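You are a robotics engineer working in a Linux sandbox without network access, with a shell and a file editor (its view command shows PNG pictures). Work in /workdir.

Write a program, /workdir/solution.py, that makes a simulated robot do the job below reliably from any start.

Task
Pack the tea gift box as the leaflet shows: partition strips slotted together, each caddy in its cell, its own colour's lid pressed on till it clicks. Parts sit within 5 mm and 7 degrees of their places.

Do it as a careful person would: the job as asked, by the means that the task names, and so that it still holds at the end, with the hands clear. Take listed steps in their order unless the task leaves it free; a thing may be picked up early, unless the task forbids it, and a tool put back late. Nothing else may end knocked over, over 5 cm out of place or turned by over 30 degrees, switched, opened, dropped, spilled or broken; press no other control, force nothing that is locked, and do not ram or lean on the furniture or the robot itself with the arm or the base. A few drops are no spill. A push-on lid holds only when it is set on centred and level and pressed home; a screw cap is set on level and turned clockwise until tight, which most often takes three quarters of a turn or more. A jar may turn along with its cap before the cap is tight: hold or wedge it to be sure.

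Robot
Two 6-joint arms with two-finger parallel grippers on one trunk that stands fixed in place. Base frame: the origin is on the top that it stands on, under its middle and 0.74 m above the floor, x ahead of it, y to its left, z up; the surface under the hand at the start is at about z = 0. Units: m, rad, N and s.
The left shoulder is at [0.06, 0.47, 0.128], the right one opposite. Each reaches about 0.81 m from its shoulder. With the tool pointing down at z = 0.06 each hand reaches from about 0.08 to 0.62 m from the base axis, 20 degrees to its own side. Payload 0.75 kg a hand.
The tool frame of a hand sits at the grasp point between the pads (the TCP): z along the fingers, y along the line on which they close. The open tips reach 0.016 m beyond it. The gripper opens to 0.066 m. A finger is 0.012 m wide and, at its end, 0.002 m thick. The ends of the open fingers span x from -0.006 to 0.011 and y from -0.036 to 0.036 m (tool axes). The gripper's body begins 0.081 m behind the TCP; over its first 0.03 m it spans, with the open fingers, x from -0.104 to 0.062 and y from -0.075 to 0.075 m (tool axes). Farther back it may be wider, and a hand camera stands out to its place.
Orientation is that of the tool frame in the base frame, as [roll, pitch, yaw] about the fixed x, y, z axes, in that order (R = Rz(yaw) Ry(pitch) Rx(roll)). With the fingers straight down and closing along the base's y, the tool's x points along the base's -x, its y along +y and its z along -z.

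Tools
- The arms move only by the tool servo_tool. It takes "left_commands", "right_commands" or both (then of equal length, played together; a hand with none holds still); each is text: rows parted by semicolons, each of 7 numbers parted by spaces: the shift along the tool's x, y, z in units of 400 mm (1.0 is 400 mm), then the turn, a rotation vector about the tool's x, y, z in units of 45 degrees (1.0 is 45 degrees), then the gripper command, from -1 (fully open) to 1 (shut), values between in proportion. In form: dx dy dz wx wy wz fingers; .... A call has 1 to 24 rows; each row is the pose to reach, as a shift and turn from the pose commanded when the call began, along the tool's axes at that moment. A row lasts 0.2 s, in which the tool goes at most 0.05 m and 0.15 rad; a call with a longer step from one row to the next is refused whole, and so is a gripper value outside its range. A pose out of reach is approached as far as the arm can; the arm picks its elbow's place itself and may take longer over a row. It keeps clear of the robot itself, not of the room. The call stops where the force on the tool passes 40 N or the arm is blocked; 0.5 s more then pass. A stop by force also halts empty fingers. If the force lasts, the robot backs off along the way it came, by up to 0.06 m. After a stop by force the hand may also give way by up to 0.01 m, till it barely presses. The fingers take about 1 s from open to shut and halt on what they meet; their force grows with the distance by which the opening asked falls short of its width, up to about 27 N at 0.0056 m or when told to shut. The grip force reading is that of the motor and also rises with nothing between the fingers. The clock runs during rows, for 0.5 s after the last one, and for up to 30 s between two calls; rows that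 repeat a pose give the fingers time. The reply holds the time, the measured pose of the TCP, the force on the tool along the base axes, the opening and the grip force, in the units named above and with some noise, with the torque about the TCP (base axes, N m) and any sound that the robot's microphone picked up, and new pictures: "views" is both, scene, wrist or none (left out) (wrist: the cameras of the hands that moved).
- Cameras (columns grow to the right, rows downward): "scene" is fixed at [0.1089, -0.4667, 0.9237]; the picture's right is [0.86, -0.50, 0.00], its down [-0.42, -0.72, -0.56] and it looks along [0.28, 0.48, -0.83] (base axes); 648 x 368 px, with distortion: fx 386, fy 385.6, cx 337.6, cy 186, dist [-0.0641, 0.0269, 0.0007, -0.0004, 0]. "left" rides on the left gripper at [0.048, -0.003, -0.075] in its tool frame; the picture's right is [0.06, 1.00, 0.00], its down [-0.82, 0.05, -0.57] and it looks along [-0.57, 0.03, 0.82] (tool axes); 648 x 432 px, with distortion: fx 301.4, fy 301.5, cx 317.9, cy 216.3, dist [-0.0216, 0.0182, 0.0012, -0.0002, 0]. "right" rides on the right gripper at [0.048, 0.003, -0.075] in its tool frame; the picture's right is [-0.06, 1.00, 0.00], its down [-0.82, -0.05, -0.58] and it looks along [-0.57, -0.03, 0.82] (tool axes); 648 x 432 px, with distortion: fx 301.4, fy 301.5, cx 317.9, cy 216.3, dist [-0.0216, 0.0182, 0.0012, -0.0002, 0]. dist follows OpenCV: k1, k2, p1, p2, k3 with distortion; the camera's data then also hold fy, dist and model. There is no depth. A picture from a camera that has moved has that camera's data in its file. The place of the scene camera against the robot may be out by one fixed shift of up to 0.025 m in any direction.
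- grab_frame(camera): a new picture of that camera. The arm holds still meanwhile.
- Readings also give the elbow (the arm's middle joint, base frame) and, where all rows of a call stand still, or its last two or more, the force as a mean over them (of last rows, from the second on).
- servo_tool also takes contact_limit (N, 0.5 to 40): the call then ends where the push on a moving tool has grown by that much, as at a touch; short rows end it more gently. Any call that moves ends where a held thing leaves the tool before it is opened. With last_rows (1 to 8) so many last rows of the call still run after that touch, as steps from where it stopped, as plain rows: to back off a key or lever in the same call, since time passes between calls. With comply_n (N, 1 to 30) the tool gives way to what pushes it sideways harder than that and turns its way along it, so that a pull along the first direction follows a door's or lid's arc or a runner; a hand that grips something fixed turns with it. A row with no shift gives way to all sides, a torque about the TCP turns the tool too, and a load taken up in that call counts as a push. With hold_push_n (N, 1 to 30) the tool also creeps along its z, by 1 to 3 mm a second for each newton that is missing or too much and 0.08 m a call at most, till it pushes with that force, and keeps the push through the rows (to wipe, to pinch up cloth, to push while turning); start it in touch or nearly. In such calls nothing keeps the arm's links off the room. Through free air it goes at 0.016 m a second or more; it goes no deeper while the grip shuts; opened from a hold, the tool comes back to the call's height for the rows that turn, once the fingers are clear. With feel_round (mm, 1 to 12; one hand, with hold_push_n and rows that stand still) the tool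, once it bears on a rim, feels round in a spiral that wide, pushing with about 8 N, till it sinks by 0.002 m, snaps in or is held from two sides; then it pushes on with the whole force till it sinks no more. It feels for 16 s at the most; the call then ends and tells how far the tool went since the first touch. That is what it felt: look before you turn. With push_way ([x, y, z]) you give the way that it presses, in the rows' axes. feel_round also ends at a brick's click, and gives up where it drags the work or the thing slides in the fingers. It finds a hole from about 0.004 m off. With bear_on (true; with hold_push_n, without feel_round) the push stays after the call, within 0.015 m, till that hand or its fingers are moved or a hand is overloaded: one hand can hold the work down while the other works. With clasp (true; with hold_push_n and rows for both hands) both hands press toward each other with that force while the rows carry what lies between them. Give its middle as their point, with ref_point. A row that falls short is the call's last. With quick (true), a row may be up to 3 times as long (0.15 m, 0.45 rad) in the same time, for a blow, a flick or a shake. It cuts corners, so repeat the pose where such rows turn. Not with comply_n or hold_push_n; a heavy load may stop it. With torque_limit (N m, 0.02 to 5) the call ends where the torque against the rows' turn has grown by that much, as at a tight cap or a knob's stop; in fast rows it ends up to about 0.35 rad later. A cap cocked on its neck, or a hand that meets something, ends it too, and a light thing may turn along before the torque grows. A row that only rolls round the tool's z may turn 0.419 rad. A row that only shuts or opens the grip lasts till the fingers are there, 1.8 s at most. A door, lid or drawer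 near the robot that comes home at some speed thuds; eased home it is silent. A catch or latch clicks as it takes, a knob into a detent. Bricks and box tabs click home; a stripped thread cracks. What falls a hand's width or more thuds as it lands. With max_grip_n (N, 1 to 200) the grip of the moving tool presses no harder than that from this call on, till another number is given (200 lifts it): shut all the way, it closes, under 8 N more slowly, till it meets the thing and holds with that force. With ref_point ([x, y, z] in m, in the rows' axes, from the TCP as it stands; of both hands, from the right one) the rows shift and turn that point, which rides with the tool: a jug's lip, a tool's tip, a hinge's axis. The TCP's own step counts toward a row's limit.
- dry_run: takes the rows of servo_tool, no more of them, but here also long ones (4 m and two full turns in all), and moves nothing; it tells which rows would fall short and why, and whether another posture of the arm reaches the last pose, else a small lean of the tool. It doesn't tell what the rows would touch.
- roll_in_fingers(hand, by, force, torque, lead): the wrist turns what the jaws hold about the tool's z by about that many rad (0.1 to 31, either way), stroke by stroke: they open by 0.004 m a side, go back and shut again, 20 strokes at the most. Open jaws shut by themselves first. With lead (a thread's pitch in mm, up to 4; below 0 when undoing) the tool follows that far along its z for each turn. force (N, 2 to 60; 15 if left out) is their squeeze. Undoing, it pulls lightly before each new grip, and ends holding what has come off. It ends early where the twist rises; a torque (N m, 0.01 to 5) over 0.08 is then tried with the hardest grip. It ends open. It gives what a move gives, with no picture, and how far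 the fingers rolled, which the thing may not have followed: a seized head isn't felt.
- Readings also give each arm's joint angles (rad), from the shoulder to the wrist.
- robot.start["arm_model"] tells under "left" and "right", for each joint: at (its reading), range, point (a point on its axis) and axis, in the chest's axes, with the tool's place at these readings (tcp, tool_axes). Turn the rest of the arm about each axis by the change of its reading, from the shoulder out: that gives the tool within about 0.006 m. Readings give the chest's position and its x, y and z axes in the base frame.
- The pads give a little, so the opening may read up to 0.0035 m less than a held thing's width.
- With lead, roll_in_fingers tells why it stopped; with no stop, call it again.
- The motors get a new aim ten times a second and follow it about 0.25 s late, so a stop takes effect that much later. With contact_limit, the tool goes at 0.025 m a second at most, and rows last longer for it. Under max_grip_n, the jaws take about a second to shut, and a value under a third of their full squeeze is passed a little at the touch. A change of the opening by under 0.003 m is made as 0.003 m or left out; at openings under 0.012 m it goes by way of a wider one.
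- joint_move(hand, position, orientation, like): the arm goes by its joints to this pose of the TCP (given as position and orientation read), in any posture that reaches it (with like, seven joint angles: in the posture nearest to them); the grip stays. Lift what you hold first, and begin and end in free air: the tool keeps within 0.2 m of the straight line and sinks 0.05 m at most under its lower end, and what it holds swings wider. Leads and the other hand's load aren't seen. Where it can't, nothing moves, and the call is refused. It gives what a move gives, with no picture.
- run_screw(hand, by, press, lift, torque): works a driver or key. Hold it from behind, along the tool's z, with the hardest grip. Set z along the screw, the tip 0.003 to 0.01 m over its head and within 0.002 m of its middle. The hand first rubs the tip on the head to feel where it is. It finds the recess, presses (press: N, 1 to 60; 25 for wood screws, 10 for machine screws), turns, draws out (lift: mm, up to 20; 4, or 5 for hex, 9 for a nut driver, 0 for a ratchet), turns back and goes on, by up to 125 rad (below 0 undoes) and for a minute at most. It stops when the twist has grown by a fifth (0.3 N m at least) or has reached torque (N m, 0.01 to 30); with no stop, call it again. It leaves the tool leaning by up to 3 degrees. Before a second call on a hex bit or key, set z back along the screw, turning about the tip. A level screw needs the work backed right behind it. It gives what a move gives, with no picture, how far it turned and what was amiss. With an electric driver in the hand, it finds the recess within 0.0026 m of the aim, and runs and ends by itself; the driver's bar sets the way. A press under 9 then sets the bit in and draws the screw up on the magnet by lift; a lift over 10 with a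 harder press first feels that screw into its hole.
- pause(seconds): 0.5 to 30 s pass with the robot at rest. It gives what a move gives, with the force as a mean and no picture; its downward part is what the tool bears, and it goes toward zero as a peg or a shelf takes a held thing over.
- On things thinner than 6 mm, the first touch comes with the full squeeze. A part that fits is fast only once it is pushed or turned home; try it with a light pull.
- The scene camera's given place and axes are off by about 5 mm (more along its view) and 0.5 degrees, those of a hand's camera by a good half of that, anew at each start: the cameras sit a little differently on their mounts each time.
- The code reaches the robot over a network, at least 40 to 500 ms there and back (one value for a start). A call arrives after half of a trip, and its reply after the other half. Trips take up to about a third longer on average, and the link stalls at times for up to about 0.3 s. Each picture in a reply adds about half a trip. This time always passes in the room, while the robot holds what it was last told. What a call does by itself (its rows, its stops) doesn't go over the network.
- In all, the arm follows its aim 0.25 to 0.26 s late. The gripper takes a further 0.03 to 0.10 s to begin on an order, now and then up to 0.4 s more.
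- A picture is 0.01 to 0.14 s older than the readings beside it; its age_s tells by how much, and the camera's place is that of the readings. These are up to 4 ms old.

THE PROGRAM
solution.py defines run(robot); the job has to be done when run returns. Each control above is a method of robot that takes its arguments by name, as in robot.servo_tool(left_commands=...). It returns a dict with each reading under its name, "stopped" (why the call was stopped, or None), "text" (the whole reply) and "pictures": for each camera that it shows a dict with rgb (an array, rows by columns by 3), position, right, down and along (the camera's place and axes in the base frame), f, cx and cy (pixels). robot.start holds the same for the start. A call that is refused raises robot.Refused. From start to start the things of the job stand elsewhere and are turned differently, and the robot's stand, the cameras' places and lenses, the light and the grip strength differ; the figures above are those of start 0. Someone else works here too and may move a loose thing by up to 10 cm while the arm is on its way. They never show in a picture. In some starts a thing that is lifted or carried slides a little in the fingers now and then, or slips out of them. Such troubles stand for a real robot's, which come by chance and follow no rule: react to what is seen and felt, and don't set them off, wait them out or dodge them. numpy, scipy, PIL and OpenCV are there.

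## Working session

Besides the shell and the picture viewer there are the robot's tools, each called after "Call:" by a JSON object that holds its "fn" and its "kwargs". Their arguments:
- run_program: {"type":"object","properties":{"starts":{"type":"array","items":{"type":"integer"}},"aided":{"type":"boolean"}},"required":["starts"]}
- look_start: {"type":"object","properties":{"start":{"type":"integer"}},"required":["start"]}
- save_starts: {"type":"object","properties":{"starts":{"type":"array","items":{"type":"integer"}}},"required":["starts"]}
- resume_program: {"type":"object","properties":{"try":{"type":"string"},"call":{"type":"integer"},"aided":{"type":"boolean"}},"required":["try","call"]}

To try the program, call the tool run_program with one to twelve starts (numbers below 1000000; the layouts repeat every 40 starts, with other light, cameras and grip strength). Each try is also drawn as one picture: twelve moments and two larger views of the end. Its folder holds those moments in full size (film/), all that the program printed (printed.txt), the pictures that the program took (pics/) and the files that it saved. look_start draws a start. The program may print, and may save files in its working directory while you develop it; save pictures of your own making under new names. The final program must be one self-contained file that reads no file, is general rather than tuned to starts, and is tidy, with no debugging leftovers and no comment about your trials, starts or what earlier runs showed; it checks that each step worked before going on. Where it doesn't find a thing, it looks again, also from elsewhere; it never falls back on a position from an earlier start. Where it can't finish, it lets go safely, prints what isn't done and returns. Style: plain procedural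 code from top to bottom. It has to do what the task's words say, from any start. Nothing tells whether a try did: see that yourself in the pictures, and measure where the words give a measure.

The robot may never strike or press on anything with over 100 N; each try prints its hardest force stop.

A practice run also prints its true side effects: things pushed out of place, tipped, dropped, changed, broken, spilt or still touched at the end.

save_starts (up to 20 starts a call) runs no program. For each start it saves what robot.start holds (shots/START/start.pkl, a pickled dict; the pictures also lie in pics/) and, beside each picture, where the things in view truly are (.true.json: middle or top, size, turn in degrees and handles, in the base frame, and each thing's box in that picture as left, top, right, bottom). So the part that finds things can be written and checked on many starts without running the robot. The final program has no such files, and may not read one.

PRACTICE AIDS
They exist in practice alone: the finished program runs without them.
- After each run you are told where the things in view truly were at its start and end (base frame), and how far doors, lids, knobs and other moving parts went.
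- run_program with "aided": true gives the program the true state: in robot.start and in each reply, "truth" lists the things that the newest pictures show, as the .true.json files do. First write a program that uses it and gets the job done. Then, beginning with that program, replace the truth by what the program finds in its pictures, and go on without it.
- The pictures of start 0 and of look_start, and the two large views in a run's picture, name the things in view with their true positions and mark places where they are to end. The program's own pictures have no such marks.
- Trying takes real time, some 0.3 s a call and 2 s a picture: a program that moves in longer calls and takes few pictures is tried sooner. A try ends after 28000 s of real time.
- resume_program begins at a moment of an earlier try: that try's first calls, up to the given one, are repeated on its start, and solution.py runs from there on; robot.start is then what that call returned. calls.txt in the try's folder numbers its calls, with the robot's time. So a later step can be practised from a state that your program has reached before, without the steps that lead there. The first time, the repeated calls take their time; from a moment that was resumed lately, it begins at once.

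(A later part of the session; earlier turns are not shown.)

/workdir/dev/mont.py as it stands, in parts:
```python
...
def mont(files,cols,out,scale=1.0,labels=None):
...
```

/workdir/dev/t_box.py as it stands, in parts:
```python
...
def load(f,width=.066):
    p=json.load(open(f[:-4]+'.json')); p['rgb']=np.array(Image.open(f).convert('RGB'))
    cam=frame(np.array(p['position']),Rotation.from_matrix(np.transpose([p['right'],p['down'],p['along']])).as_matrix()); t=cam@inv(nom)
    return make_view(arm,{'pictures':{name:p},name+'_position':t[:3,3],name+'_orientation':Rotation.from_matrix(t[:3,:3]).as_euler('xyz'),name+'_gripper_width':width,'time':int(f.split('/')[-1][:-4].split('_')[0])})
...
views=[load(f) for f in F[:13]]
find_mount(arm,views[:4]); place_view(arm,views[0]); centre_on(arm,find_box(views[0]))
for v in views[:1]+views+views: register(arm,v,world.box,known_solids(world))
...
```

Call:
{"fn": "run_program", "kwargs": {"starts": [3017,3018,3019,3020,3021,3022,3023,3024,3025,3026,3027,3028], "aided": false}}

```text
start 3017: the program ran to its end; ended at 1199 s after 673 calls; force stops 0; side effects: none; picture: runs/032_start3017/film.png
truly, at the start (base frame, m): long partition strip middle [0.497, 0.0, 0.031], turned -90.0 degrees; short partition strip middle [0.234, 0.0, 0.031], turned -90.0 degrees; short partition strip middle [0.272, 0.0, 0.031], turned -90.0 degrees; short partition strip middle [0.31, 0.0, 0.031], turned -90.0 degrees; tea caddy middle [0.343, 0.282, 0.043], turned 8.0 degrees; tea caddy middle [0.292, 0.17, 0.043], turned -90.0 degrees; tea caddy middle [0.378, 0.355, 0.043], turned 111.0 degrees; tea caddy middle [0.451, 0.207, 0.043], turned 43.0 degrees; tea caddy middle [0.454, 0.347, 0.043],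 turned -52.0 degrees; tea caddy middle [0.372, 0.17, 0.043], turned -78.0 degrees; tea caddy middle [0.245, 0.331, 0.043], turned -91.0 degrees; tea caddy middle [0.232, 0.244, 0.043], turned 124.0 degrees; red caddy lid middle [0.372, -0.17, 0.016], turned -90.0 degrees; orange caddy lid middle [0.308, -0.232, 0.016], turned 11.0 degrees; yellow caddy lid middle [0.287, -0.391, 0.013], turned 50.0 degrees; green caddy lid middle [0.469, -0.331, 0.016], turned -62.0 degrees
truly, at the end (base frame, m): long partition strip middle [0.4, 0.001, 0.035], turned -90.0 degrees; short partition strip middle [0.401, -0.054, 0.035], turned -179.0 degrees; short partition strip middle [0.4, 0.054, 0.035], turned 0.0 degrees; short partition strip middle [0.4, 0.0, 0.035], turned -179.0 degrees; tea caddy middle [0.427, 0.082, 0.047], turned 48.0 degrees; tea caddy middle [0.426, 0.028, 0.047], turned -90.0 degrees; tea caddy middle [0.427, -0.026, 0.047], turned 81.0 degrees; tea caddy middle [0.429, -0.082, 0.047], turned 73.0 degrees; tea caddy middle [0.373, 0.081, 0.047], turned -82.0 degrees; tea caddy middle [0.373, 0.026, 0.047], turned 26.0 degrees; tea caddy middle [0.373, -0.026, 0.047], turned 152.0 degrees; tea caddy middle [0.373, -0.082, 0.047], turned 94.0 degrees; red caddy lid middle [0.427, 0.082, 0.078], turned -29.0 degrees; orange caddy lid middle [0.426, 0.029, 0.079], turned -5.0 degrees; yellow caddy lid middle [0.427, -0.026, 0.079], turned -163.0 degrees; green caddy lid middle [0.429, -0.082, 0.078], turned -92.0 degrees
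red caddy: it is not where it was
purple caddy: it slipped out of the fingers
The box is packed.

start 3018: the program ran to its end; ended at 1114 s after 571 calls; force stops 0; side effects: none; picture: runs/032_start3018/film.png
truly, at the start (base frame, m): long partition strip middle [0.447, 0.0, 0.031], turned -90.0 degrees; short partition strip middle [0.184, 0.0, 0.031], turned -90.0 degrees; short partition strip middle [0.222, 0.0, 0.031], turned -90.0 degrees; short partition strip middle [0.26, 0.0, 0.031], turned -90.0 degrees; tea caddy middle [0.34, 0.24, 0.043], turned -178.0 degrees; tea caddy middle [0.171, 0.161, 0.043], turned -75.0 degrees; tea caddy middle [0.427, 0.347, 0.043], turned 156.0 degrees; tea caddy middle [0.402, 0.17, 0.043], turned -102.0 degrees; tea caddy middle [0.343, 0.31, 0.043], turned -34.0 degrees; tea caddy middle [0.309, 0.158, 0.043], turned -99.0 degrees; tea caddy middle [0.223, 0.402, 0.039], turned 7.0 degrees; tea caddy middle [0.221, 0.279, 0.043], turned -135.0 degrees; red caddy lid middle [0.322, -0.17, 0.016], turned -90.0 degrees; orange caddy lid middle [0.083, -0.114, 0.008], turned -42.0 degrees; yellow caddy lid middle [0.207, -0.352, 0.016], turned 116.0 degrees; green caddy lid middle [0.448, -0.245, 0.016], turned 3.0 degrees
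truly, at the end (base frame, m): long partition strip middle [0.35, 0.001, 0.035], turned -90.0 degrees; short partition strip middle [0.35, -0.053, 0.035], turned 179.0 degrees; short partition strip middle [0.351, 0.054, 0.035], turned 0.0 degrees; short partition strip middle [0.351, 0.0, 0.035], turned 180.0 degrees; tea caddy middle [0.376, 0.081, 0.047], turned -179.0 degrees; tea caddy middle [0.378, 0.026, 0.047], turned -149.0 degrees; tea caddy middle [0.377, -0.027, 0.047], turned 110.0 degrees; tea caddy middle [0.376, -0.081, 0.047], turned -147.0 degrees; tea caddy middle [0.323, 0.082, 0.047], turned -48.0 degrees; tea caddy middle [0.322, 0.026, 0.047], turned -9.0 degrees; tea caddy middle [0.323, -0.027, 0.047], turned 7.0 degrees; tea caddy middle [0.324, -0.08, 0.047], turned -165.0 degrees; red caddy lid middle [0.376, 0.081, 0.079], turned -105.0 degrees; orange caddy lid middle [0.378, 0.026, 0.078], turned -47.0 degrees; yellow caddy lid middle [0.377, -0.027, 0.078], turned 146.0 degrees; green caddy lid middle [0.376, -0.081, 0.078], turned 78.0 degrees
orange lid: it is not where it was
The box is packed.

start 3019: the program ran to its end; ended at 1023 s after 644 calls; force stops 0; side effects: none; picture: runs/032_start3019/film.png
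truly, at the start (base frame, m): long partition strip middle [0.497, 0.0, 0.031], turned -90.0 degrees; short partition strip middle [0.234, 0.0, 0.031], turned -90.0 degrees; short partition strip middle [0.272, 0.0, 0.031], turned -90.0 degrees; short partition strip middle [0.31, 0.0, 0.031], turned -90.0 degrees; tea caddy middle [0.356, 0.345, 0.043], turned 137.0 degrees; tea caddy middle [0.302, 0.161, 0.043], turned -179.0 degrees; tea caddy middle [0.452, 0.326, 0.043], turned 94.0 degrees; tea caddy middle [0.452, 0.17, 0.043], turned -102.0 degrees; tea caddy middle [0.477, 0.242, 0.043], turned 3.0 degrees; tea caddy middle [0.375, 0.153, 0.043], turned 82.0 degrees; tea caddy middle [0.281, 0.424, 0.023], turned 2.0 degrees; tea caddy middle [0.165, 0.237, 0.023], turned -86.0 degrees; red caddy lid middle [0.38, -0.163, 0.016], turned 171.0 degrees; orange caddy lid middle [0.257, -0.363, 0.016], turned 93.0 degrees; yellow caddy lid middle [0.291, -0.105, 0.016], turned -173.0 degrees; green caddy lid middle [0.412, -0.246, 0.016], turned 105.0 degrees
truly, at the end (base frame, m): long partition strip middle [0.401, 0.0, 0.035], turned -90.0 degrees; short partition strip middle [0.4, -0.054, 0.035], turned 180.0 degrees; short partition strip middle [0.4, 0.054, 0.035], turned 0.0 degrees; short partition strip middle [0.401, 0.0, 0.035], turned 0.0 degrees; tea caddy middle [0.429, 0.027, 0.047], turned 165.0 degrees; tea caddy middle [0.428, -0.028, 0.047], turned 49.0 degrees; tea caddy middle [0.429, -0.08, 0.047], turned -57.0 degrees; tea caddy middle [0.375, 0.081, 0.047], turned 18.0 degrees; tea caddy middle [0.375, 0.025, 0.047], turned 131.0 degrees; tea caddy middle [0.373, -0.025, 0.047], turned -81.0 degrees; tea caddy middle [0.372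, -0.081, 0.047], turned 124.0 degrees; red caddy lid middle [0.429, 0.082, 0.078], turned 140.0 degrees; orange caddy lid middle [0.429, 0.027, 0.078], turned 168.0 degrees; yellow caddy lid middle [0.428, -0.028, 0.078], turned 127.0 degrees; green caddy lid middle [0.429, -0.079, 0.079], turned -150.0 degrees; white caddy lid middle [0.375, 0.081, 0.078], turned -123.0 degrees
blue caddy: it is not where it was
The box is packed.

start 3020: the program ran to its end; ended at 1025 s after 598 calls; force stops 0; side effects: none; picture: runs/032_start3020/film.png
truly, at the start (base frame, m): long partition strip middle [0.447, 0.0, 0.031], turned -90.0 degrees; short partition strip middle [0.184, 0.0, 0.031], turned -90.0 degrees; short partition strip middle [0.222, 0.0, 0.031], turned -90.0 degrees; short partition strip middle [0.26, 0.0, 0.031], turned -90.0 degrees; tea caddy middle [0.322, 0.246, 0.043], turned -102.0 degrees; tea caddy middle [0.145, 0.209, 0.039], turned 11.0 degrees; tea caddy middle [0.375, 0.355, 0.043], turned -164.0 degrees; tea caddy middle [0.449, 0.178, 0.043], turned -165.0 degrees; tea caddy middle [0.282, 0.434, 0.023], turned 1.0 degrees; tea caddy middle [0.332, 0.177, 0.043], turned -76.0 degrees; tea caddy middle [0.203, 0.334, 0.043], turned 30.0 degrees; tea caddy middle [0.242, 0.246, 0.043], turned -90.0 degrees; red caddy lid middle [0.304, -0.16, 0.016], turned -166.0 degrees; orange caddy lid middle [0.164, -0.132, 0.015], turned 76.0 degrees; yellow caddy lid middle [0.047, -0.226, 0.008], turned 124.0 degrees; green caddy lid middle [0.437, -0.305, 0.016], turned 116.0 degrees
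truly, at the end (base frame, m): long partition strip middle [0.351, -0.001, 0.035], turned -90.0 degrees; short partition strip middle [0.351, -0.055, 0.035], turned 180.0 degrees; short partition strip middle [0.352, 0.054, 0.035], turned -1.0 degrees; short partition strip middle [0.351, -0.002, 0.035], turned 180.0 degrees; tea caddy middle [0.378, 0.078, 0.047], turned -72.0 degrees; tea caddy middle [0.379, 0.026, 0.047], turned 131.0 degrees; tea caddy middle [0.378, -0.029, 0.047], turned 165.0 degrees; tea caddy middle [0.377, -0.082, 0.047], turned -180.0 degrees; tea caddy middle [0.324, 0.081, 0.047], turned 172.0 degrees; tea caddy middle [0.324, 0.026, 0.047], turned 29.0 degrees; tea caddy middle [0.323, -0.029, 0.047], turned 45.0 degrees; tea caddy middle [0.323, -0.082, 0.047], turned -135.0 degrees; red caddy lid middle [0.378, 0.078, 0.078], turned 149.0 degrees; orange caddy lid middle [0.379, 0.026, 0.078], turned 136.0 degrees; yellow caddy lid middle [0.378, -0.029, 0.078], turned 49.0 degrees; green caddy lid middle [0.377, -0.082, 0.078], turned -153.0 degrees
The box is packed.

start 3021: the program ran to its end; ended at 1442 s after 775 calls; force stops 0; side effects: none; picture: runs/032_start3021/film.png
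truly, at the start (base frame, m): long partition strip middle [0.497, -0.05, 0.031], turned -90.0 degrees; short partition strip middle [0.234, -0.05, 0.031], turned -90.0 degrees; short partition strip middle [0.272, -0.05, 0.031], turned -90.0 degrees; short partition strip middle [0.31, -0.05, 0.031], turned -90.0 degrees; tea caddy middle [0.378, 0.305, 0.043], turned -178.0 degrees; tea caddy middle [0.177, 0.118, 0.035], turned 129.0 degrees; tea caddy middle [0.484, 0.287, 0.043], turned 57.0 degrees; tea caddy middle [0.473, 0.108, 0.043], turned 99.0 degrees; tea caddy middle [0.452, 0.196, 0.043], turned -90.0 degrees; tea caddy middle [0.372, 0.12, 0.043], turned -78.0 degrees; tea caddy middle [0.27, 0.289, 0.043], turned -7.0 degrees; tea caddy middle [0.18, 0.227, 0.035], turned 144.0 degrees; red caddy lid middle [0.365, -0.211, 0.016], turned 165.0 degrees; orange caddy lid middle [0.263, -0.365, 0.016], turned -144.0 degrees; yellow caddy lid middle [0.102, -0.149, 0.008], turned -69.0 degrees; green caddy lid middle [0.444, -0.401, 0.016], turned 113.0 degrees
truly, at the end (base frame, m): long partition strip middle [0.405, -0.049, 0.035], turned -90.0 degrees; short partition strip middle [0.405, -0.102, 0.035], turned 1.0 degrees; short partition strip middle [0.404, 0.005, 0.035], turned 0.0 degrees; short partition strip middle [0.405, -0.049, 0.035], turned -179.0 degrees; tea caddy middle [0.432, 0.032, 0.047], turned 168.0 degrees; tea caddy middle [0.431, -0.022, 0.047], turned -155.0 degrees; tea caddy middle [0.432, -0.077, 0.047], turned 42.0 degrees; tea caddy middle [0.431, -0.131, 0.047], turned 161.0 degrees; tea caddy middle [0.377, 0.031, 0.047], turned -75.0 degrees; tea caddy middle [0.377, -0.024, 0.047], turned -108.0 degrees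; tea caddy middle [0.378, -0.077, 0.047], turned -49.0 degrees; tea caddy middle [0.376, -0.13, 0.047], turned 129.0 degrees; red caddy lid middle [0.432, 0.032, 0.078], turned -147.0 degrees; orange caddy lid middle [0.431, -0.022, 0.078], turned -128.0 degrees; yellow caddy lid middle [0.432, -0.076, 0.079], turned -38.0 degrees; green caddy lid middle [0.431, -0.131, 0.078], turned -95.0 degrees
card short strip: it does not go in
orange caddy: it is not where it was
The box is packed.

start 3022: the program ran to its end; ended at 1318 s after 740 calls; force stops 0; side effects: none; picture: runs/032_start3022/film.png
truly, at the start (base frame, m): long partition strip middle [0.497, -0.05, 0.031], turned -90.0 degrees; short partition strip middle [0.234, -0.05, 0.031], turned -90.0 degrees; short partition strip middle [0.272, -0.05, 0.031], turned -90.0 degrees; short partition strip middle [0.31, -0.05, 0.031], turned -90.0 degrees; tea caddy middle [0.362, 0.233, 0.043], turned 16.0 degrees; tea caddy middle [0.438, 0.382, 0.035], turned 34.0 degrees; tea caddy middle [0.463, 0.304, 0.043], turned 10.0 degrees; tea caddy middle [0.452, 0.12, 0.043], turned -102.0 degrees; tea caddy middle [0.547, 0.237, 0.039], turned -48.0 degrees; tea caddy middle [0.372, 0.12, 0.043], turned -78.0 degrees; tea caddy middle [0.193, 0.333, 0.038], turned -135.0 degrees; tea caddy middle [0.162, 0.229, 0.023], turned 94.0 degrees; red caddy lid middle [0.351, -0.275, 0.016], turned -44.0 degrees; orange caddy lid middle [0.138, -0.194, 0.008], turned -47.0 degrees; yellow caddy lid middle [0.236, -0.372, 0.016], turned -97.0 degrees; green caddy lid middle [0.323, -0.371, 0.016], turned -129.0 degrees
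truly, at the end (base frame, m): long partition strip middle [0.4, -0.052, 0.035], turned -90.0 degrees; short partition strip middle [0.401, -0.106, 0.035], turned -180.0 degrees; short partition strip middle [0.401, 0.002, 0.035], turned -179.0 degrees; short partition strip middle [0.401, -0.053, 0.035], turned -180.0 degrees; tea caddy middle [0.43, 0.028, 0.047], turned 31.0 degrees; tea caddy middle [0.427, -0.026, 0.047], turned 18.0 degrees; tea caddy middle [0.428, -0.079, 0.047], turned 162.0 degrees; tea caddy middle [0.429, -0.134, 0.047], turned -83.0 degrees; tea caddy middle [0.375, 0.026, 0.047], turned -78.0 degrees; tea caddy middle [0.373, -0.027, 0.047], turned -108.0 degrees; tea caddy middle [0.374, -0.079, 0.047], turned 150.0 degrees; tea caddy middle [0.373, -0.132, 0.047], turned 176.0 degrees; red caddy lid middle [0.43, 0.028, 0.079], turned 16.0 degrees; orange caddy lid middle [0.427, -0.026, 0.078], turned -77.0 degrees; yellow caddy lid middle [0.428, -0.079, 0.078], turned -67.0 degrees; green caddy lid middle [0.429, -0.134, 0.078], turned -84.0 degrees
yellow caddy: it slipped out of the fingers
The box is packed.

start 3023: the program ran to its end; ended at 1317 s after 669 calls; force stops 0; side effects: none; picture: runs/032_start3023/film.png
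truly, at the start (base frame, m): long partition strip middle [0.497, -0.05, 0.031], turned -90.0 degrees; short partition strip middle [0.234, -0.05, 0.031], turned -90.0 degrees; short partition strip middle [0.272, -0.05, 0.031], turned -90.0 degrees; short partition strip middle [0.31, -0.05, 0.031], turned -90.0 degrees; tea caddy middle [0.41, 0.196, 0.043], turned 22.0 degrees; tea caddy middle [0.181, 0.128, 0.035], turned 56.0 degrees; tea caddy middle [0.405, 0.393, 0.023], turned 3.0 degrees; tea caddy middle [0.491, 0.12, 0.043], turned 29.0 degrees; tea caddy middle [0.476, 0.273, 0.043], turned 8.0 degrees; tea caddy middle [0.372, 0.12, 0.043], turned -78.0 degrees; tea caddy middle [0.251, 0.211, 0.043], turned 19.0 degrees; tea caddy middle [0.196, 0.293, 0.039], turned -86.0 degrees; red caddy lid middle [0.372, -0.22, 0.016], turned -90.0 degrees; orange caddy lid middle [0.221, -0.212, 0.016], turned -7.0 degrees; yellow caddy lid middle [0.286, -0.41, 0.016], turned 23.0 degrees; green caddy lid middle [0.523, -0.341, 0.016], turned 41.0 degrees
truly, at the end (base frame, m): long partition strip middle [0.4, -0.051, 0.035], turned -90.0 degrees; short partition strip middle [0.399, -0.105, 0.035], turned -180.0 degrees; short partition strip middle [0.401, 0.002, 0.035], turned -1.0 degrees; short partition strip middle [0.4, -0.05, 0.035], turned -180.0 degrees; tea caddy middle [0.429, 0.031, 0.047], turned 6.0 degrees; tea caddy middle [0.428, -0.024, 0.047], turned 26.0 degrees; tea caddy middle [0.426, -0.078, 0.047], turned -91.0 degrees; tea caddy middle [0.428, -0.13, 0.047], turned 73.0 degrees; tea caddy middle [0.375, 0.03, 0.047], turned 38.0 degrees; tea caddy middle [0.374, -0.023, 0.047], turned -123.0 degrees; tea caddy middle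 [0.373, -0.076, 0.047], turned -26.0 degrees; tea caddy middle [0.372, -0.131, 0.047], turned -161.0 degrees; red caddy lid middle [0.429, 0.031, 0.078], turned -60.0 degrees; orange caddy lid middle [0.428, -0.024, 0.078], turned -7.0 degrees; yellow caddy lid middle [0.426, -0.078, 0.078], turned 53.0 degrees; green caddy lid middle [0.428, -0.13, 0.078], turned 87.0 degrees
yellow caddy: it is not where it was
The box is packed.

start 3024: the program ran to its end; ended at 1248 s after 636 calls; force stops 0; side effects: none; picture: runs/032_start3024/film.png
truly, at the start (base frame, m): long partition strip middle [0.497, -0.05, 0.031], turned -90.0 degrees; short partition strip middle [0.234, -0.05, 0.031], turned -90.0 degrees; short partition strip middle [0.272, -0.05, 0.031], turned -90.0 degrees; short partition strip middle [0.31, -0.05, 0.031], turned -90.0 degrees; tea caddy middle [0.408, 0.267, 0.043], turned -93.0 degrees; tea caddy middle [0.26, 0.13, 0.043], turned 37.0 degrees; tea caddy middle [0.433, 0.384, 0.023], turned 177.0 degrees; tea caddy middle [0.444, 0.134, 0.043], turned 1.0 degrees; tea caddy middle [0.497, 0.207, 0.043], turned -71.0 degrees; tea caddy middle [0.372, 0.12, 0.043], turned -78.0 degrees; tea caddy middle [0.271, 0.379, 0.023], turned -178.0 degrees; red caddy lid middle [0.372, -0.22, 0.016], turned -90.0 degrees; orange caddy lid middle [0.242, -0.413, 0.016], turned 146.0 degrees; yellow caddy lid middle [0.099, -0.194, 0.008], turned -80.0 degrees; green caddy lid middle [0.482, -0.32, 0.016], turned 34.0 degrees; white caddy lid middle [0.172, -0.14, 0.008], turned -4.0 degrees
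truly, at the end (base frame, m): long partition strip middle [0.4, -0.051, 0.035], turned -90.0 degrees; short partition strip middle [0.4, -0.104, 0.035], turned -180.0 degrees; short partition strip middle [0.399, 0.004, 0.035], turned -2.0 degrees; short partition strip middle [0.4, -0.05, 0.035], turned -180.0 degrees; tea caddy middle [0.428, 0.031, 0.047], turned -106.0 degrees; tea caddy middle [0.426, -0.024, 0.047], turned 37.0 degrees; tea caddy middle [0.425, -0.077, 0.047], turned -177.0 degrees; tea caddy middle [0.426, -0.131, 0.047], turned 76.0 degrees; tea caddy middle [0.372, 0.032, 0.047], turned -26.0 degrees; tea caddy middle [0.371, -0.021, 0.047], turned -78.0 degrees; tea caddy middle [0.372, -0.078, 0.047], turned 137.0 degrees; tea caddy middle [0.372, -0.132, 0.047], turned 26.0 degrees; red caddy lid middle [0.428, 0.031, 0.079], turned -45.0 degrees; orange caddy lid middle [0.426, -0.024, 0.078], turned 160.0 degrees; yellow caddy lid middle [0.425, -0.077, 0.078], turned -141.0 degrees; green caddy lid middle [0.426, -0.13, 0.079], turned 139.0 degrees
red caddy: it is not where it was
The box is packed.

start 3025: the program ran to its end; ended at 1246 s after 737 calls; force stops 0; side effects: none; picture: runs/032_start3025/film.png
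truly, at the start (base frame, m): long partition strip middle [0.497, -0.05, 0.031], turned -90.0 degrees; short partition strip middle [0.234, -0.05, 0.031], turned -90.0 degrees; short partition strip middle [0.272, -0.05, 0.031], turned -90.0 degrees; short partition strip middle [0.31, -0.05, 0.031], turned -90.0 degrees; tea caddy middle [0.305, 0.373, 0.023], turned -175.0 degrees; tea caddy middle [0.101, 0.095, 0.035], turned -86.0 degrees; tea caddy middle [0.507, 0.269, 0.043], turned 28.0 degrees; tea caddy middle [0.452, 0.12, 0.043], turned -102.0 degrees; tea caddy middle [0.421, 0.215, 0.043], turned -67.0 degrees; tea caddy middle [0.374, 0.142, 0.043], turned -111.0 degrees; tea caddy middle [0.232, 0.295, 0.043], turned -77.0 degrees; tea caddy middle [0.245, 0.208, 0.043], turned 166.0 degrees; red caddy lid middle [0.372, -0.22, 0.016], turned -90.0 degrees; orange caddy lid middle [0.182, -0.139, 0.008], turned 29.0 degrees; yellow caddy lid middle [0.219, -0.291, 0.016], turned -54.0 degrees; green caddy lid middle [0.436, -0.324, 0.016], turned 167.0 degrees
truly, at the end (base frame, m): long partition strip middle [0.405, -0.048, 0.035], turned -90.0 degrees; short partition strip middle [0.406, -0.102, 0.035], turned -180.0 degrees; short partition strip middle [0.405, 0.006, 0.035], turned 0.0 degrees; short partition strip middle [0.406, -0.049, 0.035], turned -180.0 degrees; tea caddy middle [0.434, 0.032, 0.047], turned -21.0 degrees; tea caddy middle [0.43, -0.021, 0.047], turned -161.0 degrees; tea caddy middle [0.433, -0.076, 0.047], turned 41.0 degrees; tea caddy middle [0.433, -0.131, 0.047], turned -132.0 degrees; tea caddy middle [0.38, 0.034, 0.047], turned -69.0 degrees; tea caddy middle [0.378, -0.023, 0.047], turned -127.0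 degrees; tea caddy middle [0.379, -0.076, 0.047], turned -122.0 degrees; tea caddy middle [0.378, -0.128, 0.047], turned 148.0 degrees; red caddy lid middle [0.434, 0.032, 0.079], turned -105.0 degrees; orange caddy lid middle [0.43, -0.021, 0.078], turned -44.0 degrees; yellow caddy lid middle [0.432, -0.076, 0.079], turned 6.0 degrees; green caddy lid middle [0.433, -0.131, 0.078], turned -72.0 degrees
yellow caddy: it is not where it was
The box is packed.

start 3026: the program ran to its end; ended at 1240 s after 645 calls; force stops 0; side effects: none; picture: runs/032_start3026/film.png
truly, at the start (base frame, m): long partition strip middle [0.497, -0.05, 0.031], turned -90.0 degrees; short partition strip middle [0.234, -0.05, 0.031], turned -90.0 degrees; short partition strip middle [0.272, -0.05, 0.031], turned -90.0 degrees; short partition strip middle [0.31, -0.05, 0.031], turned -90.0 degrees; tea caddy middle [0.372, 0.196, 0.043], turned -102.0 degrees; tea caddy middle [0.143, 0.12, 0.035], turned -6.0 degrees; tea caddy middle [0.398, 0.318, 0.043], turned -97.0 degrees; tea caddy middle [0.481, 0.11, 0.043], turned 130.0 degrees; tea caddy middle [0.469, 0.3, 0.043], turned -138.0 degrees; tea caddy middle [0.372, 0.12, 0.043], turned -78.0 degrees; tea caddy middle [0.267, 0.209, 0.043], turned -3.0 degrees; red caddy lid middle [0.372, -0.22, 0.016], turned -90.0 degrees; orange caddy lid middle [0.115, -0.315, 0.008], turned -25.0 degrees; yellow caddy lid middle [0.105, -0.221, 0.008], turned -163.0 degrees; green caddy lid middle [0.362, -0.402, 0.016], turned 170.0 degrees; white caddy lid middle [0.259, -0.149, 0.016], turned 104.0 degrees
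truly, at the end (base frame, m): long partition strip middle [0.399, -0.05, 0.035], turned -90.0 degrees; short partition strip middle [0.398, -0.104, 0.035], turned 179.0 degrees; short partition strip middle [0.399, 0.003, 0.035], turned 0.0 degrees; short partition strip middle [0.399, -0.049, 0.035], turned 179.0 degrees; tea caddy middle [0.427, 0.032, 0.047], turned -117.0 degrees; tea caddy middle [0.426, -0.023, 0.047], turned -51.0 degrees; tea caddy middle [0.425, -0.077, 0.047], turned -96.0 degrees; tea caddy middle [0.425, -0.129, 0.047], turned -170.0 degrees; tea caddy middle [0.372, 0.03, 0.047], turned -138.0 degrees; tea caddy middle [0.372, -0.023, 0.047], turned -123.0 degrees; tea caddy middle [0.372, -0.074, 0.047], turned -47.0 degrees; tea caddy middle [0.372, -0.129, 0.047], turned -62.0 degrees; red caddy lid middle [0.427, 0.032, 0.078], turned -29.0 degrees; orange caddy lid middle [0.426, -0.023, 0.079], turned 125.0 degrees; yellow caddy lid middle [0.425, -0.077, 0.078], turned -148.0 degrees; green caddy lid middle [0.425, -0.128, 0.079], turned -70.0 degrees
The box is packed.

start 3027: the program ran to its end; ended at 963 s after 623 calls; force stops 0; side effects: none; picture: runs/032_start3027/film.png
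truly, at the start (base frame, m): long partition strip middle [0.447, 0.0, 0.031], turned -90.0 degrees; short partition strip middle [0.184, 0.0, 0.031], turned -90.0 degrees; short partition strip middle [0.222, 0.0, 0.031], turned -90.0 degrees; short partition strip middle [0.26, 0.0, 0.031], turned -90.0 degrees; tea caddy middle [0.322, 0.246, 0.043], turned -102.0 degrees; tea caddy middle [0.235, 0.135, 0.043], turned 20.0 degrees; tea caddy middle [0.325, 0.399, 0.039], turned -76.0 degrees; tea caddy middle [0.437, 0.157, 0.043], turned -67.0 degrees; tea caddy middle [0.458, 0.268, 0.043], turned 106.0 degrees; tea caddy middle [0.322, 0.17, 0.043], turned -78.0 degrees; tea caddy middle [0.108, 0.271, 0.035], turned -39.0 degrees; red caddy lid middle [0.314, -0.161, 0.016], turned -85.0 degrees; orange caddy lid middle [0.16, -0.22, 0.014], turned -148.0 degrees; yellow caddy lid middle [0.085, -0.092, 0.008], turned -73.0 degrees; green caddy lid middle [0.415, -0.242, 0.016], turned -86.0 degrees; white caddy lid middle [0.175, -0.345, 0.016], turned 11.0 degrees
truly, at the end (base frame, m): long partition strip middle [0.35, -0.001, 0.035], turned -90.0 degrees; short partition strip middle [0.351, -0.054, 0.035], turned 180.0 degrees; short partition strip middle [0.35, 0.053, 0.035], turned 0.0 degrees; short partition strip middle [0.35, -0.001, 0.035], turned -180.0 degrees; tea caddy middle [0.376, 0.026, 0.047], turned 19.0 degrees; tea caddy middle [0.379, -0.029, 0.047], turned 134.0 degrees; tea caddy middle [0.379, -0.082, 0.047], turned -83.0 degrees; tea caddy middle [0.325, 0.08, 0.047], turned 90.0 degrees; tea caddy middle [0.324, 0.026, 0.047], turned -1.0 degrees; tea caddy middle [0.324, -0.028, 0.047], turned 126.0 degrees; tea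 caddy middle [0.322, -0.082, 0.047], turned -23.0 degrees; orange caddy lid middle [0.376, 0.026, 0.078], turned 76.0 degrees; yellow caddy lid middle [0.379, -0.029, 0.078], turned -88.0 degrees; green caddy lid middle [0.379, -0.082, 0.078], turned -27.0 degrees; white caddy lid middle [0.325, 0.08, 0.078], turned -150.0 degrees; blue caddy lid middle [0.324, 0.026, 0.078], turned 82.0 degrees
blue caddy: it is not where it was
The box is packed.

start 3028: the program ran to its end; ended at 1063 s after 694 calls; force stops 0; side effects: none; picture: runs/032_start3028/film.png
truly, at the start (base frame, m): long partition strip middle [0.497, 0.05, 0.031], turned -90.0 degrees; short partition strip middle [0.234, 0.05, 0.031], turned -90.0 degrees; short partition strip middle [0.272, 0.05, 0.031], turned -90.0 degrees; short partition strip middle [0.31, 0.05, 0.031], turned -90.0 degrees; tea caddy middle [0.434, 0.45, 0.039], turned -101.0 degrees; tea caddy middle [0.149, 0.211, 0.035], turned 34.0 degrees; tea caddy middle [0.344, 0.451, 0.039], turned -19.0 degrees; tea caddy middle [0.494, 0.201, 0.043], turned 87.0 degrees; tea caddy middle [0.509, 0.363, 0.043], turned 19.0 degrees; tea caddy middle [0.343, 0.228, 0.043], turned -171.0 degrees; tea caddy middle [0.149, 0.298, 0.023], turned -90.0 degrees; tea caddy middle [0.292, 0.296, 0.043], turned -90.0 degrees; red caddy lid middle [0.372, -0.12, 0.016], turned -90.0 degrees; orange caddy lid middle [0.298, -0.228, 0.016], turned -18.0 degrees; green caddy lid middle [0.524, -0.262, 0.016], turned -170.0 degrees; white caddy lid middle [0.228, -0.131, 0.016], turned 1.0 degrees
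truly, at the end (base frame, m): long partition strip middle [0.4, 0.05, 0.035], turned -90.0 degrees; short partition strip middle [0.4, -0.003, 0.035], turned 180.0 degrees; short partition strip middle [0.4, 0.104, 0.035], turned 0.0 degrees; short partition strip middle [0.4, 0.049, 0.035], turned 0.0 degrees; tea caddy middle [0.425, 0.129, 0.047], turned -100.0 degrees; tea caddy middle [0.427, 0.076, 0.047], turned 33.0 degrees; tea caddy middle [0.427, 0.023, 0.047], turned -173.0 degrees; tea caddy middle [0.427, -0.032, 0.047], turned 74.0 degrees; tea caddy middle [0.373, 0.13, 0.047], turned -12.0 degrees; tea caddy middle [0.373, 0.076, 0.047], turned -81.0 degrees; tea caddy middle [0.373, 0.024, 0.047], turned 80.0 degrees; tea caddy middle [0.373, -0.03, 0.047], turned -124.0 degrees; red caddy lid middle [0.425, 0.129, 0.078], turned -75.0 degrees; orange caddy lid middle [0.427, 0.076, 0.078], turned -48.0 degrees; yellow caddy lid middle [0.427, 0.023, 0.078], turned -162.0 degrees; green caddy lid middle [0.427, -0.032, 0.078], turned -155.0 degrees
The box is packed.
```

```bash
cd /workdir/dev; python - <<'EOF'
import glob,cv2; from mont import mont
ims=[];lab=[]
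for d in sorted(glob.glob('/workdir/runs/032_start*')):
    f=sorted(glob.glob(d+'/pics/*.png'),key=lambda f:int(f.split('/')[-1].split('_')[0]))[-1]
    ims.append(cv2.imread(f)[:340,90:560]); lab.append(d[-4:])
mont(ims,4,'/workdir/tmp/m1.png',0.8,lab)
EOF
sed -i 's/find_mount(arm,views\[:4\])/find_mount(arm,views)/' t_box.py
for s in 3021 3025; do echo $s; (python t_box.py 032_start$s right 0 | sed 's/^/R /'; python t_box.py 032_start$s left 0 | sed 's/^/L /') | sort -k2 -n | sed 's/[][]/ /g' | awk '$3>80 && $4>.45 {printf "%s%s(%s,%s) ",$1,$2,$5,$6}' | cut -c1-1100; echo; done; ls /workdir/start0 /workdir/start0/pics; python -c "
import json,glob
f=glob.glob('/workdir/shots/*/pics/*scene*.true.json')[0]; j=json.load(open(f)); L=j if isinstance(j,list) else j.get('things',j)
print(type(j), set(k for t in L for k in t), sorted(set(t['name'] for t in L)))"
```

```text
3021
R76(-0.1,0.9) R77(-0.,-0.3) R79(-0.1,0.3) R94(0.1,0.) R105(1.6,0.4) L136(1.7,0.1) R149(1.6,0.7) R160(2.1,0.6) R168(4.5,2.2) R177(5.8,3.1) R193(5.8,2.5) R201(6.,2.5) R235(6.,2.5) R236(6.1,3.) R237(5.6,3.5) R251(5.5,2.6) R263(5.4,2.6) L288(5.6,1.8) L298(5.7,2.) L361(5.7,1.6) R400(5.3,2.7) R415(5.3,2.7) R488(5.3,2.3) R505(5.3,2.4) R506(5.1,2.3) R519(5.1,2.4) R527(5.2,2.4) R542(5.,2.4) L554(5.3,1.4) L565(5.4,1.4) L579(5.2,1.1) R587(5.3,1.7) L621(5.2,1.3) R634(5.3,1.3) R657(5.3,2.2) L670(5.2,1.1) R679(5.3,1.3) R691(5.3,2.2) R704(5.4,2.3) 

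3025
R68(0.6,1.1) R69(0.8,0.1) R70(0.9,-1.2) R87(1.1,0.1) R96(2.,1.) R109(2.4,1.8) R121(2.9,2.8) R132(5.2,2.9) L158(4.8,2.6) R171(5.2,3.2) R181(6.1,3.5) L217(5.8,2.7) L227(5.8,2.7) R261(5.7,3.1) L286(5.9,0.5) R300(5.9,2.8) L329(5.6,2.4) L340(6.,0.6) R347(5.8,2.6) R464(5.5,3.6) R475(5.5,3.7) R489(5.5,3.7) R500(5.4,3.4) L513(5.6,2.4) L525(5.4,2.5) L538(5.7,1.1) L588(5.8,1.9) R597(5.8,2.7) R620(5.5,3.3) L633(5.8,2.1) R640(5.6,2.6) R653(5.6,3.5) R664(5.6,3.5) R750(5.8,3.) R767(5.9,3.) R777(5.8,3.) R793(5.7,2.8) 

/workdir/start0:
pics

/workdir/start0/pics:
000_left.json
000_left.png
000_right.json
000_right.png
000_scene.json
000_scene.png
<class 'dict'> {'foot_top_z', 'centre', 'box', 'size', 'tilt', 'yaw', 'name'} ['green caddy lid', 'long partition strip', 'orange caddy lid', 'red caddy lid', 'short partition strip', 'tea caddy', 'yellow caddy lid']
```

View /workdir/tmp/m1.png

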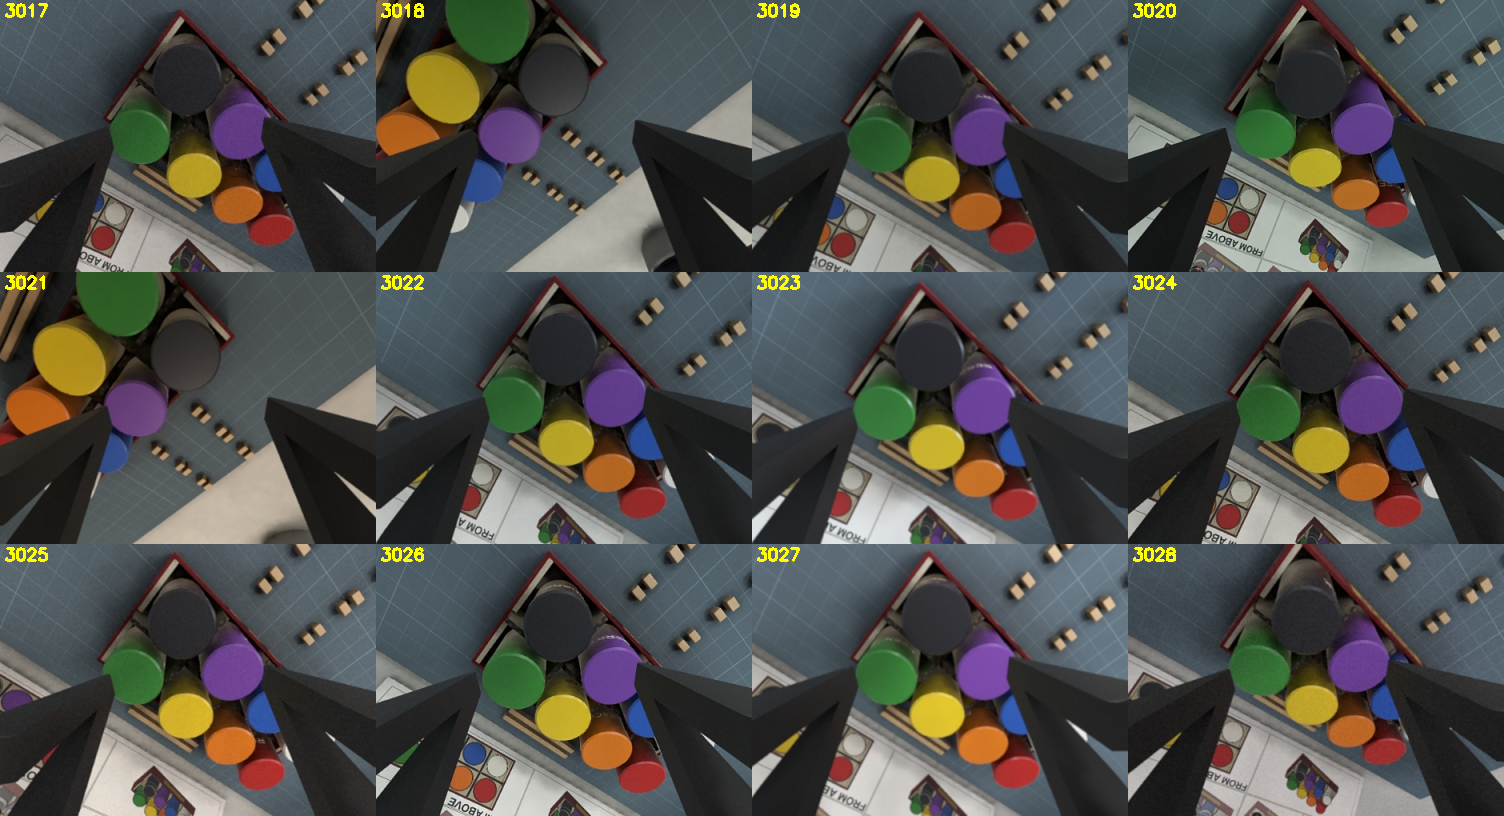

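```bash
cd /workdir; md5sum solution.py dev/final_032.py; wc -l solution.py; ls; ls -d */ | head -50; ls dev
```

```text
e9a3fc7a728a402219612833ada11538  solution.py
e9a3fc7a728a402219612833ada11538  dev/final_032.py
1738 solution.py
__pycache__
dev
pics
runs
shots
solution.py
start0
tmp
__pycache__/
dev/
pics/
runs/
shots/
start0/
tmp/
__pycache__
ba.py
build.py
cam.py
cfg.json
core.py
core_029.py
core_old.py
e1.py
e2.py
ed.py
errm.py
fin.py
final_029.py
final_032.py
fing.py
fing2.py
kin.py
lg.py
lint.py
mont.py
mosaic.py
mv.py
off.py
pics.py
plot.py
rec.py
s
s_v17
s_v27
s_v28
st.py
summ.py
t_arc.py
t_arc2.py
t_arc3.py
t_blk.py
t_blk2.py
t_blk3.py
t_body.py
t_box.py
t_cal.py
t_cov.py
t_dim.py
t_dir.py
t_f.py
t_h.py
t_hold.py
t_ik.py
t_jam.py
t_jump.py
t_lag.py
t_lag2.py
t_leaf.py
t_lid.py
t_lid2.py
t_lid3.py
t_load.py
t_loc.py
t_ly.py
t_mount.py
t_mount2.py
t_n.py
t_neck0.py
t_neck1.py
t_neck2.py
t_neck3.py
t_neck4.py
t_neck5.py
t_plan.py
t_pr.py
t_push.py
t_q.py
t_q2.py
t_search.py
t_sg.py
t_shape.py
t_sim.py
t_slip.py
t_stiff.py
t_str.py
t_str2.py
t_str3.py
t_str4.py
t_tr.py
viz.py
x_desc.py
x_dev.py
x_dry.py
x_fing.py
x_move.py
x_press.py
x_ramp.py
x_survey.py
```

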